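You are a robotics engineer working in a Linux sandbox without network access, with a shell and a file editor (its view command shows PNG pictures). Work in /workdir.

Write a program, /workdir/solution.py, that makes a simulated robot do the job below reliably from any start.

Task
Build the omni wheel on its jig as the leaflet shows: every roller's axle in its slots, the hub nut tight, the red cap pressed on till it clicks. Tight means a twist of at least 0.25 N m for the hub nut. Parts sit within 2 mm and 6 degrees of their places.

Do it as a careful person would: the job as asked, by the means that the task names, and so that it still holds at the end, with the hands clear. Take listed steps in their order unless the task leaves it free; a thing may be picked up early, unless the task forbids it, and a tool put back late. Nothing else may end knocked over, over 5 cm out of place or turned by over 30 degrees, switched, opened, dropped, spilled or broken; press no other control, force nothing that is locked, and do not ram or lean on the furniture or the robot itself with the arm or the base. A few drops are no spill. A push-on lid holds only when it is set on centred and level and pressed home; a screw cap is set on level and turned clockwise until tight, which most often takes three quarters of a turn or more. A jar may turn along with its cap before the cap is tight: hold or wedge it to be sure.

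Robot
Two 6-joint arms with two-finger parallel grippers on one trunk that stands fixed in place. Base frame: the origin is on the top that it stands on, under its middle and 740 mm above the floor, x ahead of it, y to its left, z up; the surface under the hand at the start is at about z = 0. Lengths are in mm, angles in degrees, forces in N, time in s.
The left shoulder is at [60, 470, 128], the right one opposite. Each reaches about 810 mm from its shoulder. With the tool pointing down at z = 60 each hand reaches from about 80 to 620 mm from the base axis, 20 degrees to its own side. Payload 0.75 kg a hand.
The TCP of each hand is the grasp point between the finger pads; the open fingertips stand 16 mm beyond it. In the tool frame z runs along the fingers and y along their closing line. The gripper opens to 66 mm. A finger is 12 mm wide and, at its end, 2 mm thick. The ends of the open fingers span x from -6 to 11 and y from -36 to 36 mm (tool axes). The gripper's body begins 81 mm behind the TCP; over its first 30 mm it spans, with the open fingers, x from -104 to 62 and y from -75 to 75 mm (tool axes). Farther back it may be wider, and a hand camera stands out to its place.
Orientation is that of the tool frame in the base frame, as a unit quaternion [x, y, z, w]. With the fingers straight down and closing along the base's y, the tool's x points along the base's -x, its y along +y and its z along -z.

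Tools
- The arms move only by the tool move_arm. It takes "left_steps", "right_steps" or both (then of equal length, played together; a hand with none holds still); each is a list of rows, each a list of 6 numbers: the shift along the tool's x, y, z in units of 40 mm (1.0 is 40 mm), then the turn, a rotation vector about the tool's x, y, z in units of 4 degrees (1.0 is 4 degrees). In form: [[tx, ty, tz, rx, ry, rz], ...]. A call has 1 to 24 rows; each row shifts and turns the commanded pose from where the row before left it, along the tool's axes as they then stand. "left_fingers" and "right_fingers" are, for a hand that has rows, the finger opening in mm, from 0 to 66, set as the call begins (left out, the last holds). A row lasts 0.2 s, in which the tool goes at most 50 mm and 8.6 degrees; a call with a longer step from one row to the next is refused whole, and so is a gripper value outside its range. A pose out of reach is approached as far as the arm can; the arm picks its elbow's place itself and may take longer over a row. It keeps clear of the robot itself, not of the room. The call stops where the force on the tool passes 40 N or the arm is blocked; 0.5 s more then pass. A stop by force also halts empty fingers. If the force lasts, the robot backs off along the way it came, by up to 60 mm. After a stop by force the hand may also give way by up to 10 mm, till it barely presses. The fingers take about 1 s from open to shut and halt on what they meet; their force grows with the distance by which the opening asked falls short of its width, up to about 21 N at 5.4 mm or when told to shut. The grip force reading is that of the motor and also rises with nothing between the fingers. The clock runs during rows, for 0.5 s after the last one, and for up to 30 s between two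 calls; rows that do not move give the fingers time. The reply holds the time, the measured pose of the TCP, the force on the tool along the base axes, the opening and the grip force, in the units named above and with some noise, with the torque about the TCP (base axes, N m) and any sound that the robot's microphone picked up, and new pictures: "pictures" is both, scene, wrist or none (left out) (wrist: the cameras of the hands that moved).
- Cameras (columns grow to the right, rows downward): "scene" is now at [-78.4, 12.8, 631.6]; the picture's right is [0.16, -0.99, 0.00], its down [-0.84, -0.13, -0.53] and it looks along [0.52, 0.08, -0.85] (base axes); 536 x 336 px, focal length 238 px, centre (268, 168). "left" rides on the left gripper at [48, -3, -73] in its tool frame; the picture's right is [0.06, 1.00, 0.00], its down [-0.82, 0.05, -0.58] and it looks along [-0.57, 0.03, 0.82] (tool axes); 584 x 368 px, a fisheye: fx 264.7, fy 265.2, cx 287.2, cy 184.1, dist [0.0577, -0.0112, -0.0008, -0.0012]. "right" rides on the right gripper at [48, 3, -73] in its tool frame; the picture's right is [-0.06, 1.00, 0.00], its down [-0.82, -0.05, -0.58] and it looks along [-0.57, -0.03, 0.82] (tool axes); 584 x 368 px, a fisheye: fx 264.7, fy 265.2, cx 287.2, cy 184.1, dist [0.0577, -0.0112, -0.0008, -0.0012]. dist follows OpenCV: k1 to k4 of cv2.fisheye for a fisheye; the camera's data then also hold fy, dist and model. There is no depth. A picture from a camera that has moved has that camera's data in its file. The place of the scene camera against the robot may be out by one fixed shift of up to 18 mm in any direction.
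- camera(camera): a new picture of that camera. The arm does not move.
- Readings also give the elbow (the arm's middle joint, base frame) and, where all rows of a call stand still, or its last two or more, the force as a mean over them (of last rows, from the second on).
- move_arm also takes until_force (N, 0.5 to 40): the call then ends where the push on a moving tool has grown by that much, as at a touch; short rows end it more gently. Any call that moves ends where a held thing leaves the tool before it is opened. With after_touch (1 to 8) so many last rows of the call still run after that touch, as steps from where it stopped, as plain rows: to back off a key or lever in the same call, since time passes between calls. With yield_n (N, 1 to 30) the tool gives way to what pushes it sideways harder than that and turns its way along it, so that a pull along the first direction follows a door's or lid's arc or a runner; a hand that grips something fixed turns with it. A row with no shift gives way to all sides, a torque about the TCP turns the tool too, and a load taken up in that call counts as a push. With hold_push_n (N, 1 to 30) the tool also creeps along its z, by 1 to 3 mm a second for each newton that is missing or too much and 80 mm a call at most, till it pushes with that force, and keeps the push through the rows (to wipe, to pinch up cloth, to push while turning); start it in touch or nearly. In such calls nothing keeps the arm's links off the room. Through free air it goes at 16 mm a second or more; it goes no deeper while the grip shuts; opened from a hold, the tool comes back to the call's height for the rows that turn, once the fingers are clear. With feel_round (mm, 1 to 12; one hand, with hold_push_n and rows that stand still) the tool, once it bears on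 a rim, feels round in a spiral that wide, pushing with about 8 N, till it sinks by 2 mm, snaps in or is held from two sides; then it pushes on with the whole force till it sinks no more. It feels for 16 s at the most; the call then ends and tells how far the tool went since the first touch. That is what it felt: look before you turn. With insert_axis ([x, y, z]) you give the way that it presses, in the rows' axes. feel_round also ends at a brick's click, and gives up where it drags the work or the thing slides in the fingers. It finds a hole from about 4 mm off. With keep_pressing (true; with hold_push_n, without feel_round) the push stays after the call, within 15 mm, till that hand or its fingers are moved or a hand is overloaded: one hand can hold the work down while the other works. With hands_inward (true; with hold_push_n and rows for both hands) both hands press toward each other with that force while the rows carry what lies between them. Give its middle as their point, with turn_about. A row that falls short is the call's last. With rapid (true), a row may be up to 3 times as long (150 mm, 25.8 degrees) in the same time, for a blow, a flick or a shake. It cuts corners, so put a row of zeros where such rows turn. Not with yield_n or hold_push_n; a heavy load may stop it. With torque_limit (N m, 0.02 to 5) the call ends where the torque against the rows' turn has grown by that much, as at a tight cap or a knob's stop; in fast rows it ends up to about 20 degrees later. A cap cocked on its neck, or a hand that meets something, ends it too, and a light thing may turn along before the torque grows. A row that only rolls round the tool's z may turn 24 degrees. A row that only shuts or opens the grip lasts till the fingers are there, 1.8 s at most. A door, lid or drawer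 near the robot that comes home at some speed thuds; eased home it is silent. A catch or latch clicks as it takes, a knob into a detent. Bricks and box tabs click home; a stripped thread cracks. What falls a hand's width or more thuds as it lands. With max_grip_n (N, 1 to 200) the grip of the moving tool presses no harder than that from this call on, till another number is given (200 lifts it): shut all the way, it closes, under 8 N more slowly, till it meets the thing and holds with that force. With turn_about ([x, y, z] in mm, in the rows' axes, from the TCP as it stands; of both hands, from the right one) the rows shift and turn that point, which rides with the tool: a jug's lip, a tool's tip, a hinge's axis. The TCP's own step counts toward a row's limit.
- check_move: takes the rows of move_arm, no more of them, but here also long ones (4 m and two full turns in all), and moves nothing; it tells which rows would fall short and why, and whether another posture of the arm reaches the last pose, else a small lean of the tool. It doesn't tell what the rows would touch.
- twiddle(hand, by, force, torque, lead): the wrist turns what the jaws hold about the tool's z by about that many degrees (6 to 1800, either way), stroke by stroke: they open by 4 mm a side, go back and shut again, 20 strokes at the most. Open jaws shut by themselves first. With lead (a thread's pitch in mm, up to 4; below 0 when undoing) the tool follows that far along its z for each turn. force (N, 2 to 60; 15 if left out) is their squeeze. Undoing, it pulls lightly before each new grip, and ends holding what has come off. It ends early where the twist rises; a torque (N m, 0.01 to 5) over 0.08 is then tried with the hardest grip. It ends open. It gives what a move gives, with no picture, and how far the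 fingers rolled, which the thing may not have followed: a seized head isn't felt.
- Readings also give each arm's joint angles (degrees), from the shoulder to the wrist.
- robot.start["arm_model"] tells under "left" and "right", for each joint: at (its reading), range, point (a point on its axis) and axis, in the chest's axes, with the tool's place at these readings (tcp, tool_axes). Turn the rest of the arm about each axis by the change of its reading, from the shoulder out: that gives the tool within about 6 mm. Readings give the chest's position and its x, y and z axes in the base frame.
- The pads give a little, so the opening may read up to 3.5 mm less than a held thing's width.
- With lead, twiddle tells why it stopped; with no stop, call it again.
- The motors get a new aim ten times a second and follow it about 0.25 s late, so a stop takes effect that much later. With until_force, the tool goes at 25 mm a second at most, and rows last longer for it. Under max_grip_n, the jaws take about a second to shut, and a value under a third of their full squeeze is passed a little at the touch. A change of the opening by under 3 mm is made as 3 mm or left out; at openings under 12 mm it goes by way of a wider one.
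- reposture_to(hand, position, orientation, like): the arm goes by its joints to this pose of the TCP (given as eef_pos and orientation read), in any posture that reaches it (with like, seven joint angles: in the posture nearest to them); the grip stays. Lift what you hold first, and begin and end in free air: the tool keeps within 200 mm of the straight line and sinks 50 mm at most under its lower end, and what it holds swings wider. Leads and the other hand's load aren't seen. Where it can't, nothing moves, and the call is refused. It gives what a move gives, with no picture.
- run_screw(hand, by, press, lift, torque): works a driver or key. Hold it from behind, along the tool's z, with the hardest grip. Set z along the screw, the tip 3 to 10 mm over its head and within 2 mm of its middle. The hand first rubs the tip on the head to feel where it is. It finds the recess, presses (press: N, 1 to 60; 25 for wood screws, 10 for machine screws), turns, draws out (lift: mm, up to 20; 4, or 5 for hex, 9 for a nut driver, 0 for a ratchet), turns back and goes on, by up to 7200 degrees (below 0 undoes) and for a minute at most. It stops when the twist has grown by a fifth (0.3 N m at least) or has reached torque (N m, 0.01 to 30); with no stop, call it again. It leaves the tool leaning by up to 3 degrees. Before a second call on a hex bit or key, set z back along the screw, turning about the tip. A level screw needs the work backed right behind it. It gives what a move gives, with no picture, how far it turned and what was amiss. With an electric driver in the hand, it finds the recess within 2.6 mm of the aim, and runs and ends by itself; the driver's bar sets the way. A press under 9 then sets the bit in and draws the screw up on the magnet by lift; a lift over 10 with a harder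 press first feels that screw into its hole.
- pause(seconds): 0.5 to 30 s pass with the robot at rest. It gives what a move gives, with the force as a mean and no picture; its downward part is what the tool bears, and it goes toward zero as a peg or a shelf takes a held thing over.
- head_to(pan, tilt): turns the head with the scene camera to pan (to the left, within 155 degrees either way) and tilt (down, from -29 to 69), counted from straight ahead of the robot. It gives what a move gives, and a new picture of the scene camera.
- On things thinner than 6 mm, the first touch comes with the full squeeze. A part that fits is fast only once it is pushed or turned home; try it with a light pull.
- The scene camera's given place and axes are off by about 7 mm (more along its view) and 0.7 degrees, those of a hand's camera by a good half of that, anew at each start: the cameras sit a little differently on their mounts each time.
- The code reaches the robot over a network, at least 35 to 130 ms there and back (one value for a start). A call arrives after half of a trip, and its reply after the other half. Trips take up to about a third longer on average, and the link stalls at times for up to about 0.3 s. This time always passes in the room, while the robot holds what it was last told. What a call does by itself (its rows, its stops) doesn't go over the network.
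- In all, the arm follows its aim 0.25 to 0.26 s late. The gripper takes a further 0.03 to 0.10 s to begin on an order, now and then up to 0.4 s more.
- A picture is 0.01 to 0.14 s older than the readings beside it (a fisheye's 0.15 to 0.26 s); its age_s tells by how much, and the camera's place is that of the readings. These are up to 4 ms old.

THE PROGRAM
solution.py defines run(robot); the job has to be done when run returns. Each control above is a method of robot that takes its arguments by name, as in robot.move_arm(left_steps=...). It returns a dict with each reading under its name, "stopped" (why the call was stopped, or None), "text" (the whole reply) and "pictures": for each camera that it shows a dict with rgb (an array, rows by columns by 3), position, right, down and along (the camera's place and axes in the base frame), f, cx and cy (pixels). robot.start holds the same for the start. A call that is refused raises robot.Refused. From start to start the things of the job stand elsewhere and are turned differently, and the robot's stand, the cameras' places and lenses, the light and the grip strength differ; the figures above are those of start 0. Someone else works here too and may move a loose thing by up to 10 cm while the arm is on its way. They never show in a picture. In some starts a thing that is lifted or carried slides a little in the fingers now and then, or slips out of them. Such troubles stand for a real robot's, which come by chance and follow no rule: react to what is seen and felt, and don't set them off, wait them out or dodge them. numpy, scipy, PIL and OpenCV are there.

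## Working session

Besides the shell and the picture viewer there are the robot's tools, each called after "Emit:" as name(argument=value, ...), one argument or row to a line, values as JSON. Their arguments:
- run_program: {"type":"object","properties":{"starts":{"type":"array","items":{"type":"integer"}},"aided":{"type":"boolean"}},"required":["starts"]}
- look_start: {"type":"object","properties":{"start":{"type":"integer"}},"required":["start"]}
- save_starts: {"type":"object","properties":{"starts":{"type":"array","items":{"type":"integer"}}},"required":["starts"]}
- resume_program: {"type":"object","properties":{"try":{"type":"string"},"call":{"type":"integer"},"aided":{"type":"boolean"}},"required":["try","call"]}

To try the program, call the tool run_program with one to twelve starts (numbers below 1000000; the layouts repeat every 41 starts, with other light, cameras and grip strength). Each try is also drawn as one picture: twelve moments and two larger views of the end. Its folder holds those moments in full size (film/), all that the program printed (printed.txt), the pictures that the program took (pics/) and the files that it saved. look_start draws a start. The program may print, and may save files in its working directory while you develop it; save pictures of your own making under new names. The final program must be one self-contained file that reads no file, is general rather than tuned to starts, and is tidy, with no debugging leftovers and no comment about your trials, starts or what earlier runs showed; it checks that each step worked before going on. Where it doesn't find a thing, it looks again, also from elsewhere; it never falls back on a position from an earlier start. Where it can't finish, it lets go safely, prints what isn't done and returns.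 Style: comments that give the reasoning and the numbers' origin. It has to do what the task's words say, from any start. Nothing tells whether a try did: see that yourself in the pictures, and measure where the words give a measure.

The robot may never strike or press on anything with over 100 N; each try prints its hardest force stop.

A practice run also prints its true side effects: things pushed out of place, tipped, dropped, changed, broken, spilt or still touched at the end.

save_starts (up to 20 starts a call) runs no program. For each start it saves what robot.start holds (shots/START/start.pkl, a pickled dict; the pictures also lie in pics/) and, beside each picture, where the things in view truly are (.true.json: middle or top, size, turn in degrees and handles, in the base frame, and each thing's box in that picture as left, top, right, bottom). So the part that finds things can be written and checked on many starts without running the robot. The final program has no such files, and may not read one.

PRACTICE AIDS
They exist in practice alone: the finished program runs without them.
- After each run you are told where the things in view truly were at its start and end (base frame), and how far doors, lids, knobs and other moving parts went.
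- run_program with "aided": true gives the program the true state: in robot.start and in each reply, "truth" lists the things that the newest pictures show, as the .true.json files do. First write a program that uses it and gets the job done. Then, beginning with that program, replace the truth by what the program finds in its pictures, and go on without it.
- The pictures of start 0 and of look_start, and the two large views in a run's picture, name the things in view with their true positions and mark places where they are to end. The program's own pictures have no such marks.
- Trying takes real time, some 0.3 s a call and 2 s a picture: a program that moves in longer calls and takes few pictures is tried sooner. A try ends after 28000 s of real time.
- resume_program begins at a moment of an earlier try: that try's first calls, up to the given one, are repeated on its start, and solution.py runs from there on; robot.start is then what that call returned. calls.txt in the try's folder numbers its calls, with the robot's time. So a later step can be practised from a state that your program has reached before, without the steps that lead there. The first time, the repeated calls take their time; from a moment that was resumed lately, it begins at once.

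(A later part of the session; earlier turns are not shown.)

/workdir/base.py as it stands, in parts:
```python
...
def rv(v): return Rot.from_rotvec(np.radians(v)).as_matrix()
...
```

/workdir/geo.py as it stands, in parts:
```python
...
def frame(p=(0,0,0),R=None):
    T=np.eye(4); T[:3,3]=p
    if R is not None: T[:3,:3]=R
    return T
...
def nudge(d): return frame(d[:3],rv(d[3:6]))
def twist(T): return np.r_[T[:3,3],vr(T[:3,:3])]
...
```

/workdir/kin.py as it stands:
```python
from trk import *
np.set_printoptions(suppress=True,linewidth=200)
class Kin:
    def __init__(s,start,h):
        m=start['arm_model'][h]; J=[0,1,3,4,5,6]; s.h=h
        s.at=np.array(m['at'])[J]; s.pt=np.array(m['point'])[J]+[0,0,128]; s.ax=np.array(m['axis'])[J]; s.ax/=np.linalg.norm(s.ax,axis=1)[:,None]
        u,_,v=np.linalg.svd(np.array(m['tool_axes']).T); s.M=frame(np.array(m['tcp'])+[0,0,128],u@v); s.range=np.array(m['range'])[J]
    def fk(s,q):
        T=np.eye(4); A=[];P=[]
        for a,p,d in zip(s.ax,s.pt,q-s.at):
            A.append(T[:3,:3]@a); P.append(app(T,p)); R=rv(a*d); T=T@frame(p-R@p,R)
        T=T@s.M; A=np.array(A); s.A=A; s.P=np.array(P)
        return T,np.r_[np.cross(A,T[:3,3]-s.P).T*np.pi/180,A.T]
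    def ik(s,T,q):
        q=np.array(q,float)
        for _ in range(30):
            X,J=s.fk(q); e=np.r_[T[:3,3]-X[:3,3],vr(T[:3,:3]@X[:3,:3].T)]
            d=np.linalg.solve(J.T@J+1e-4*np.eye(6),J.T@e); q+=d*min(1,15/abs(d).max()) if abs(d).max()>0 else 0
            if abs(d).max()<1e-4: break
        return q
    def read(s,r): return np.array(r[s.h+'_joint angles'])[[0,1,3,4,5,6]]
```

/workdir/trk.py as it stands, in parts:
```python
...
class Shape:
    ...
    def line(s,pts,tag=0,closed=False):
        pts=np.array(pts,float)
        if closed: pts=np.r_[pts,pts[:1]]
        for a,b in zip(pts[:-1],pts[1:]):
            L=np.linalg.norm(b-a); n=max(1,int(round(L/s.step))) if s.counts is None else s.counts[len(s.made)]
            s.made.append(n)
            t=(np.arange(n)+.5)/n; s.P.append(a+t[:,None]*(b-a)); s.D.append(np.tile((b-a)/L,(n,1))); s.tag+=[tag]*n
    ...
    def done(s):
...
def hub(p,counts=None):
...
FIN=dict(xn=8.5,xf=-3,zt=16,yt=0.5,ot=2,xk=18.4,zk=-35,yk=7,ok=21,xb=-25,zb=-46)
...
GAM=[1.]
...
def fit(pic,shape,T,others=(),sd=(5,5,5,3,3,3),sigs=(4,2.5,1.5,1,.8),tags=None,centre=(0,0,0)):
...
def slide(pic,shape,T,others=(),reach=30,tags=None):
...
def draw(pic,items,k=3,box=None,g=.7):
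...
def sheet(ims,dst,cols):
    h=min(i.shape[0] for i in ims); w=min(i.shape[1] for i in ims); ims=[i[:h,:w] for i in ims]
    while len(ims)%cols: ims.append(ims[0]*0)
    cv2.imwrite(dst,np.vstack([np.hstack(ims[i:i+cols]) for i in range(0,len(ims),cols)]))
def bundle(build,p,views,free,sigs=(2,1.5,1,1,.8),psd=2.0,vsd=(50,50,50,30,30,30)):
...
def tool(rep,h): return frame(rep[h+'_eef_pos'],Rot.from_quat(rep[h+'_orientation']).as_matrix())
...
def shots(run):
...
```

View /workdir/v/a.png

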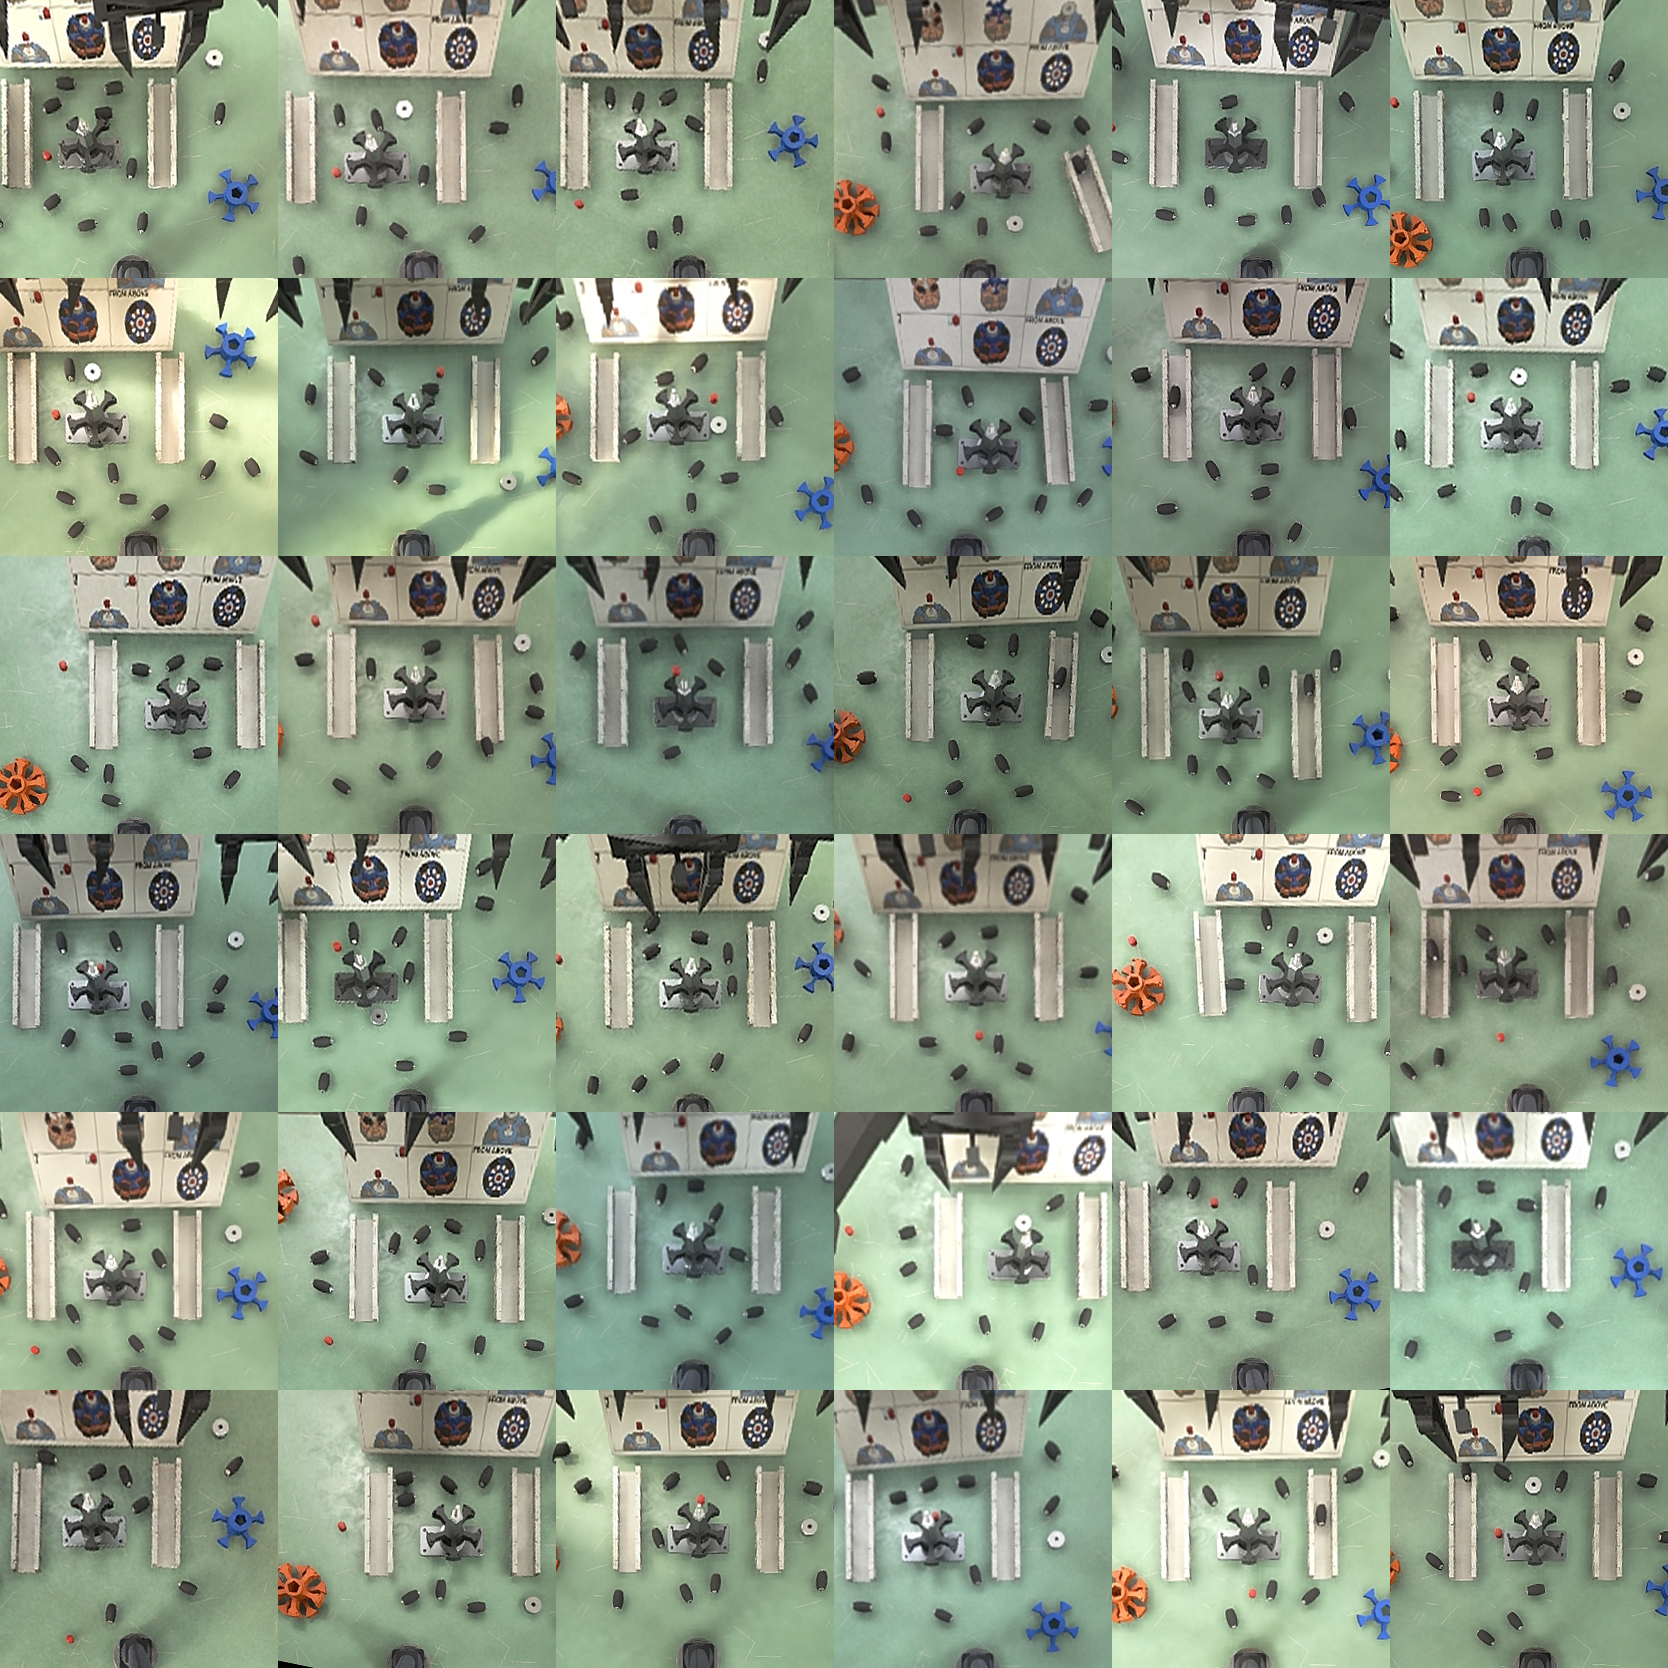

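```bash
cd /workdir; cat > f6.py <<'E'
from kin import *
GAM[0]=1.5
from scipy.optimize import least_squares
h,out=pickle.load(open('f4.pkl','rb')); m,c,h2,Ts=pickle.load(open('f2.pkl','rb'))
log=pickle.load(open('runs/007_start0/log.pkl','rb')); K=Kin(log[0][2],'left'); H=frame((300,100,0),rv([0,0,180]))
W=shots('runs/007_start0'); Cm=nudge(np.mean([twist(inv(v['tool'])@v['pic'].T) for v in W if 25<=v['k']<81],0))
obs=[(q,inv(Tt@Cm)@H,0) for k,q,qt,Tr,Tt in out[30:]]
V=shots('runs/005_start0'); S=hub(h)
def qof(v):
    Tr=v['pic'].T@inv(Cm); Tr[:3,3]=v['tool'][:3,3]; return K.ik(Tr,K.read(v['rep']))
for v,T in zip(V[2:10]+V[11:15],Ts[2]): obs.append((qof(v),fit(v['pic'],S,T,v['others'],sigs=(2,1,.8))[0],0))
for v in W[-6:]:
    T,s=slide(v['pic'],S,inv(v['pic'].T)@H,v['others']); T,sc,sd=fit(v['pic'],S,T,v['others'],sd=(10,10,10,4,4,4),centre=(0,0,40)); obs.append((qof(v),T,0)); print(sc,sd.round(2))
for v,T in zip(V[15:21],Ts[0]): obs.append((qof(v),T,1))
def model(x,q,sag):
    d=x[:6].copy()
    if sag:
        T,J=K.fk(q); lev=np.cross(T[:3,3]-T[:3,2]*100-K.P,[0,0,-1]); d+=x[18:24]*(lev*K.A).sum(1)/300
    return K.fk(q+d)[0]@Cm@nudge(x[6:12])
for sag in (0,1):
    def res(x):
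        r=[]
        for q,T,w in obs:
            G=[frame((300+x[12],100+x[13],0),rv([0,0,180+x[14]])),frame((465+x[15],496+x[16],0),rv([0,0,54+x[17]]))][w]
            r.append(twist(inv(G@frame([0,0,40]))@model(x,q,sag)@T@frame([0,0,40]))/[.3,.3,.3,.2,.2,.2])
        return np.r_[np.ravel(r),x[:6]/2,x[6:9]/3,x[9:12]/.5,x[12:18]/[1,1,.3,1,1,3],x[18:]/1]
    s=least_squares(res,np.zeros(24),loss='soft_l1'); r=s.fun[:6*len(obs)].reshape(-1,6)*[.3,.3,.3,.2,.2,.2]
    print(s.x.round(2),'\nrms',r.std(0).round(2))
print(r[22:].round(2))
E
python3 f6.py
cat > f7.py <<'E'
from kin import *
GAM[0]=1.5
def both(p,w,counts=None):
    s=Shape(counts=counts)
    y=lambda z:p['yt']+(p['yk']-p['yt'])*(z-p['zt'])/(p['zk']-p['zt'])
    for m in(1,-1):
        f=lambda P:(np.array(P,float)+[0,w/2,0])*[1,m,1]
        near=[p['xn'],p['yt'],p['zt']];far=[p['xf'],p['yt'],p['zt']];knee=[p['xk'],p['yk'],p['zk']];back=[p['xb'],y(p['zb']),p['zb']]
        s.line(f([back,far,near,knee])); s.line(f([[p['xn'],p['ot'],p['zt']],[p['xk'],p['ok'],p['zk']]]),1)
        s.line(f([[p['xi'],y(-45),-45],[p['xa'],y(-2),-2]]))
    return s.done()
P={**FIN,'xi':-15.5,'xa':.8,'zb':-42,'xb':-23.5}
views=[]
for st in range(0,30):
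    r=pickle.load(open(f'shots/{st}/start.pkl','rb'))
    for h in('left','right'):
        pic=Pic(r['pictures'][h]); X=inv(pic.T)@tool(r,h); S=both(P,66)
        T,s=slide(pic,S,X,(),16); T,sc,sd=fit(pic,S,T,sd=(3,3,3,1,1,1),centre=inv(X)[:3,3])
        views.append(dict(pic=pic,T=T,others=(),X=X,h=h,sc=sc))
for it in range(3):
    P=bundle(lambda p,counts=None:both(p,66,counts),P,views,[k for k in P if k not in('zk','zb','zt','xn','yt')],sigs=(2,1.5,1),vsd=(3,3,3,.5,.5,.5))
    for v in views: v['T'],v['sc'],sd=fit(v['pic'],both(P,66),v['X']@frame(twist(inv(v['X'])@v['T']@frame([0,0,0]))[:3]),sd=(3,3,3,.5,.5,.5),centre=inv(v['X'])[:3,3])
for h in('left','right'):
    D=np.array([np.r_[(inv(v['X'])@v['T']@frame([3,0,16]))[:3,3]-[3,0,16],twist(inv(v['X'])@v['T'])[3:],v['sc']] for v in views if v['h']==h])
    G=np.array([twist(inv(v['X'])) for v in views if v['h']==h])
    print(h,D.mean(0).round(2),D.std(0).round(2),D[:,6].min(),'\n given',G.mean(0).round(2),G.std(0).round(2),'f',np.std([v['pic'].f[0] for v in views]))
sheet([draw(v['pic'],[(both(P,66),v['T'],())],1.5) for v in views[:2]+views[6:8]],'v/a.png',2)
E
python3 f7.py
```

```text
0.735959529876709 [0.07 0.11 0.31 0.16 0.13 0.12]
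0.7412089705467224 [0.07 0.1  0.26 0.17 0.13 0.11]
0.7081496119499207 [0.07 0.09 0.22 0.2  0.16 0.12]
0.7705975770950317 [0.11 0.08 0.31 0.13 0.14 0.11]
0.7274468541145325 [0.1  0.07 0.26 0.15 0.15 0.11]
0.7108977437019348 [0.09 0.07 0.22 0.15 0.14 0.1 ]
[-0.1  -0.04 -0.04 -0.19  1.1   1.61 -0.95  1.23 -4.05  0.02 -0.07 -0.12 -2.67 -0.12  0.12 -3.11  0.89  2.17  0.    0.    0.    0.    0.    0.  ] 
rms [0.26 0.31 0.45 0.08 0.09 0.06]
[-0.09  0.3   0.65 -0.18  1.18  1.59 -0.91  1.04 -3.91 -0.   -0.07 -0.13 -2.74 -0.05  0.1  -3.5   0.86  2.15 -0.   -0.24 -0.77  0.43  0.65 -0.  ] 
rms [0.22 0.24 0.37 0.1  0.09 0.06]
[[ 0.2  -0.18  0.27  0.14 -0.01  0.15]
 [ 0.79  0.38  0.19  0.19 -0.29 -0.06]
 [ 0.07 -0.2  -0.13  0.01 -0.03 -0.19]
 [-0.09  0.04  0.84  0.13  0.03 -0.01]
 [ 0.32 -0.11  0.43  0.1  -0.14  0.06]
 [-0.29  0.39 -0.24  0.09  0.07  0.01]
 [-0.01 -0.3   0.17  0.1   0.05  0.01]
 [-0.08 -0.15  0.01 -0.05  0.03  0.06]
 [ 0.24 -0.   -0.15  0.03 -0.19  0.04]
 [ 0.26  0.    0.1   0.11  0.04 -0.01]
 [-0.01  0.09  0.49  0.27  0.04 -0.03]
 [ 0.22 -0.39  0.21  0.1   0.01 -0.01]
 [ 0.01  0.27  0.05 -0.04 -0.09 -0.03]
 [ 0.12 -0.03  0.13 -0.13 -0.17 -0.09]
 [-0.11  0.21  0.28 -0.08 -0.08  0.01]
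 [-0.03 -0.12  0.51 -0.11 -0.05  0.09]
 [-0.18 -0.14 -0.51  0.04 -0.03 -0.01]
 [-0.1  -0.67 -0.93  0.06 -0.1   0.1 ]
 [-0.46 -0.05  0.19  0.11 -0.03  0.04]
 [ 0.14  0.08 -0.36 -0.05 -0.01 -0.06]
 [ 0.13  0.08 -0.45 -0.17 -0.   -0.06]
 [-0.08  0.1  -0.21 -0.04 -0.01 -0.04]
 [-0.22  0.37 -0.14  0.11  0.03  0.03]
 [ 0.1  -0.11  0.57  0.17  0.05 -0.01]
 [ 0.1   0.07  0.91  0.09 -0.03 -0.02]
 [-0.05 -0.05  0.65  0.08  0.04 -0.  ]
 [-0.01  0.23  0.57  0.08  0.03 -0.03]
 [ 0.05 -0.33  0.19  0.2  -0.09  0.04]]
rms 0.36 xf=-1.98(0.05) ot=0.77(0.09) xk=19.26(0.18) yk=3.79(0.32) ok=22.43(0.58) xb=-18.48(0.70) xi=-9.62(0.64) xa=3.00(0.19)
rms 0.36 xf=-1.97(0.05) ot=0.74(0.09) xk=19.59(0.18) yk=2.92(0.32) ok=20.84(0.58) xb=-16.73(0.69) xi=-8.02(0.64) xa=3.49(0.19)
rms 0.35 xf=-2.00(0.05) ot=0.64(0.09) xk=19.75(0.18) yk=2.41(0.32) ok=19.96(0.58) xb=-15.73(0.69) xi=-7.12(0.64) xa=3.75(0.19)
left [ 0.5  -0.26 -0.14 -0.13  0.18 -0.16  0.79] [2.17 2.18 2.96 0.26 0.2  0.53 0.12] 0.57640540599823 
 given [ 47.67  -2.92 -72.05 -28.1  -26.41  83.62] [0.28 0.3  0.22 0.07 0.08 0.07] f 5.684341886080802e-14
right [-0.03 -0.35  0.75  0.27  0.16  0.15  0.82] [2.49 2.51 3.4  0.22 0.22 0.59 0.1 ] 0.5892906785011292 
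 given [ 47.82   2.85 -72.9  -26.87 -28.54  90.21] [0.76 0.66 0.29 0.07 0.08 0.07] f 5.684341886080802e-14
```

```bash
cd /workdir; ls; wc -l *.py; cat base.py geo.py kin.py
```

```text
base.py
e1.py
e2.py
f1.pkl
f1.py
f2.pkl
f2.py
f3.py
f4.pkl
f4.py
f5.py
f6.py
f7.py
geo.py
kin.py
lay.py
mont.py
pics
runs
shots
solution.py
start0
trk.py
up.py
v
   35 base.py
   33 e1.py
   57 e2.py
   19 f1.py
   17 f2.py
   18 f3.py
   20 f4.py
   13 f5.py
   29 f6.py
   27 f7.py
   35 geo.py
   21 kin.py
   30 lay.py
   18 mont.py
   92 solution.py
  231 trk.py
    9 up.py
  704 total
import numpy as np, pickle, os, time
from scipy.spatial.transform import Rotation as Rot
def rv(v): return Rot.from_rotvec(np.radians(v)).as_matrix()
def down(yaw=0,pitch=0,roll=0):
    return rv([0,0,yaw])@np.diag([-1.,1,-1])@rv([0,pitch,0])@rv([roll,0,0])
class Bot:
    def __init__(s,robot):
        s.r=robot; s.last=robot.start; s.log=[('start',{},robot.start)]
        s.cmd={h:s.pose(h) for h in('left','right')}
    def pose(s,h): return np.array(s.last[h+'_eef_pos'],float),Rot.from_quat(s.last[h+'_orientation']).as_matrix()
    def call(s,name,**k):
        r=getattr(s.r,name)(**k); s.log.append((name,k,r))
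        if 'left_eef_pos' in r or 'right_eef_pos' in r: s.last={**s.last,**r}
        return r
    def rows(s,h,p,R,step=30,turn=7):
        p0,R0=s.cmd[h]; w=Rot.from_matrix(R0.T@R).as_rotvec()
        n=int(max(1,np.ceil(np.linalg.norm(p-p0)/step),np.ceil(np.degrees(np.linalg.norm(w))/turn)))
        out=[]
        for i in range(n):
            Ri=R0@Rot.from_rotvec(w*i/n).as_matrix()
            out.append(list(Ri.T@(p-p0)/n/40)+list(np.degrees(w)/n/4))
        return out
    def go(s,h,p,R=None,step=30,turn=7,hold=0,**k):
        p=np.array(p,float); R=s.cmd[h][1] if R is None else R
        rows=s.rows(h,p,R,step,turn)+[[0]*6]*hold
        pics=k.pop('pictures',None)
        for i in range(0,len(rows),24):
            kk=dict(k)
            if pics and i+24>=len(rows): kk['pictures']=pics
            r=s.call('move_arm',**{h+'_steps':[[float(x) for x in q] for q in rows[i:i+24]]},**kk)
            if r['stopped']: print('STOP',r['stopped']); break
        s.cmd[h]=(p,R); return r
    def err(s,h):
        p,R=s.pose(h); return np.round(p-s.cmd[h][0],1),np.round(np.degrees(Rot.from_matrix(R@s.cmd[h][1].T).as_rotvec()),1)
    def save(s): pickle.dump(s.log,open('log.pkl','wb'))
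import numpy as np, cv2, pickle, json, glob
from scipy.spatial.transform import Rotation as Rot
def rv(v): return cv2.Rodrigues(np.radians(np.asarray(v,float)))[0]
def vr(R): return np.degrees(Rot.from_matrix(R).as_rotvec())
def frame(p=(0,0,0),R=None):
    T=np.eye(4); T[:3,3]=p
    if R is not None: T[:3,:3]=R
    return T
def inv(T): return frame(-T[:3,:3].T@T[:3,3],T[:3,:3].T)
def app(T,P): return np.asarray(P,float)@T[:3,:3].T+T[:3,3]
def nudge(d): return frame(d[:3],rv(d[3:6]))
def twist(T): return np.r_[T[:3,3],vr(T[:3,:3])]
class Pic:
    def __init__(s,d):
        s.rgb=d['rgb']; s.f=np.array([d['f'],d.get('fy',d['f'])]); s.c=np.array([d['cx'],d['cy']])
        s.k=d.get('dist'); R=np.array([d['right'],d['down'],d['along']],float).T
        u,_,v=np.linalg.svd(R); s.T=frame(d['position'],u@v)
    def px(s,P):
        if s.k is None: return P[...,:2]/np.maximum(P[...,2:],1e-6)*s.f+s.c
        r=np.hypot(P[...,0],P[...,1])+1e-9; t=np.minimum(np.arctan2(r,P[...,2]),1.6); t2=t*t; k=s.k
        td=t*(1+t2*(k[0]+t2*(k[1]+t2*(k[2]+t2*k[3]))))
        return P[...,:2]*(td/r)[...,None]*s.f+s.c
    def ray(s,uv):
        m=(np.asarray(uv,float)-s.c)/s.f
        if s.k is None: d=np.concatenate([m,np.ones_like(m[...,:1])],-1); return d/np.linalg.norm(d,axis=-1,keepdims=True)
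        td=np.linalg.norm(m,axis=-1)+1e-9; t=td.copy(); k=s.k
        for _ in range(8): t2=t*t; t=td/(1+t2*(k[0]+t2*(k[1]+t2*(k[2]+t2*k[3]))))
        return np.concatenate([m*(np.sin(t)/td)[...,None],np.cos(t)[...,None]],-1)
def loadpic(path):
    d=json.load(open(path.replace('.png','.json'))); d['rgb']=cv2.imread(path)[...,::-1].copy(); return Pic(d)
def runpic(run,i): return loadpic(sorted(glob.glob(f'{run}/pics/{i:03d}_*.png'))[0])
def rect(pic,T,c,z,half=80,k=5):
    g=np.arange(-half,half,1/k); X,Y=np.meshgrid(-g,-g,indexing='ij')
    uv=pic.px(app(inv(T),np.stack([X+c[0],Y+c[1],X*0+z],-1))).astype(np.float32)
    return cv2.remap(pic.rgb,uv[...,0],uv[...,1],cv2.INTER_CUBIC)[...,::-1]
from trk import *
np.set_printoptions(suppress=True,linewidth=200)
class Kin:
    def __init__(s,start,h):
        m=start['arm_model'][h]; J=[0,1,3,4,5,6]; s.h=h
        s.at=np.array(m['at'])[J]; s.pt=np.array(m['point'])[J]+[0,0,128]; s.ax=np.array(m['axis'])[J]; s.ax/=np.linalg.norm(s.ax,axis=1)[:,None]
        u,_,v=np.linalg.svd(np.array(m['tool_axes']).T); s.M=frame(np.array(m['tcp'])+[0,0,128],u@v); s.range=np.array(m['range'])[J]
    def fk(s,q):
        T=np.eye(4); A=[];P=[]
        for a,p,d in zip(s.ax,s.pt,q-s.at):
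            A.append(T[:3,:3]@a); P.append(app(T,p)); R=rv(a*d); T=T@frame(p-R@p,R)
        T=T@s.M; A=np.array(A); s.A=A; s.P=np.array(P)
        return T,np.r_[np.cross(A,T[:3,3]-s.P).T*np.pi/180,A.T]
    def ik(s,T,q):
        q=np.array(q,float)
        for _ in range(30):
            X,J=s.fk(q); e=np.r_[T[:3,3]-X[:3,3],vr(T[:3,:3]@X[:3,:3].T)]
            d=np.linalg.solve(J.T@J+1e-4*np.eye(6),J.T@e); q+=d*min(1,15/abs(d).max()) if abs(d).max()>0 else 0
            if abs(d).max()<1e-4: break
        return q
    def read(s,r): return np.array(r[s.h+'_joint angles'])[[0,1,3,4,5,6]]
```

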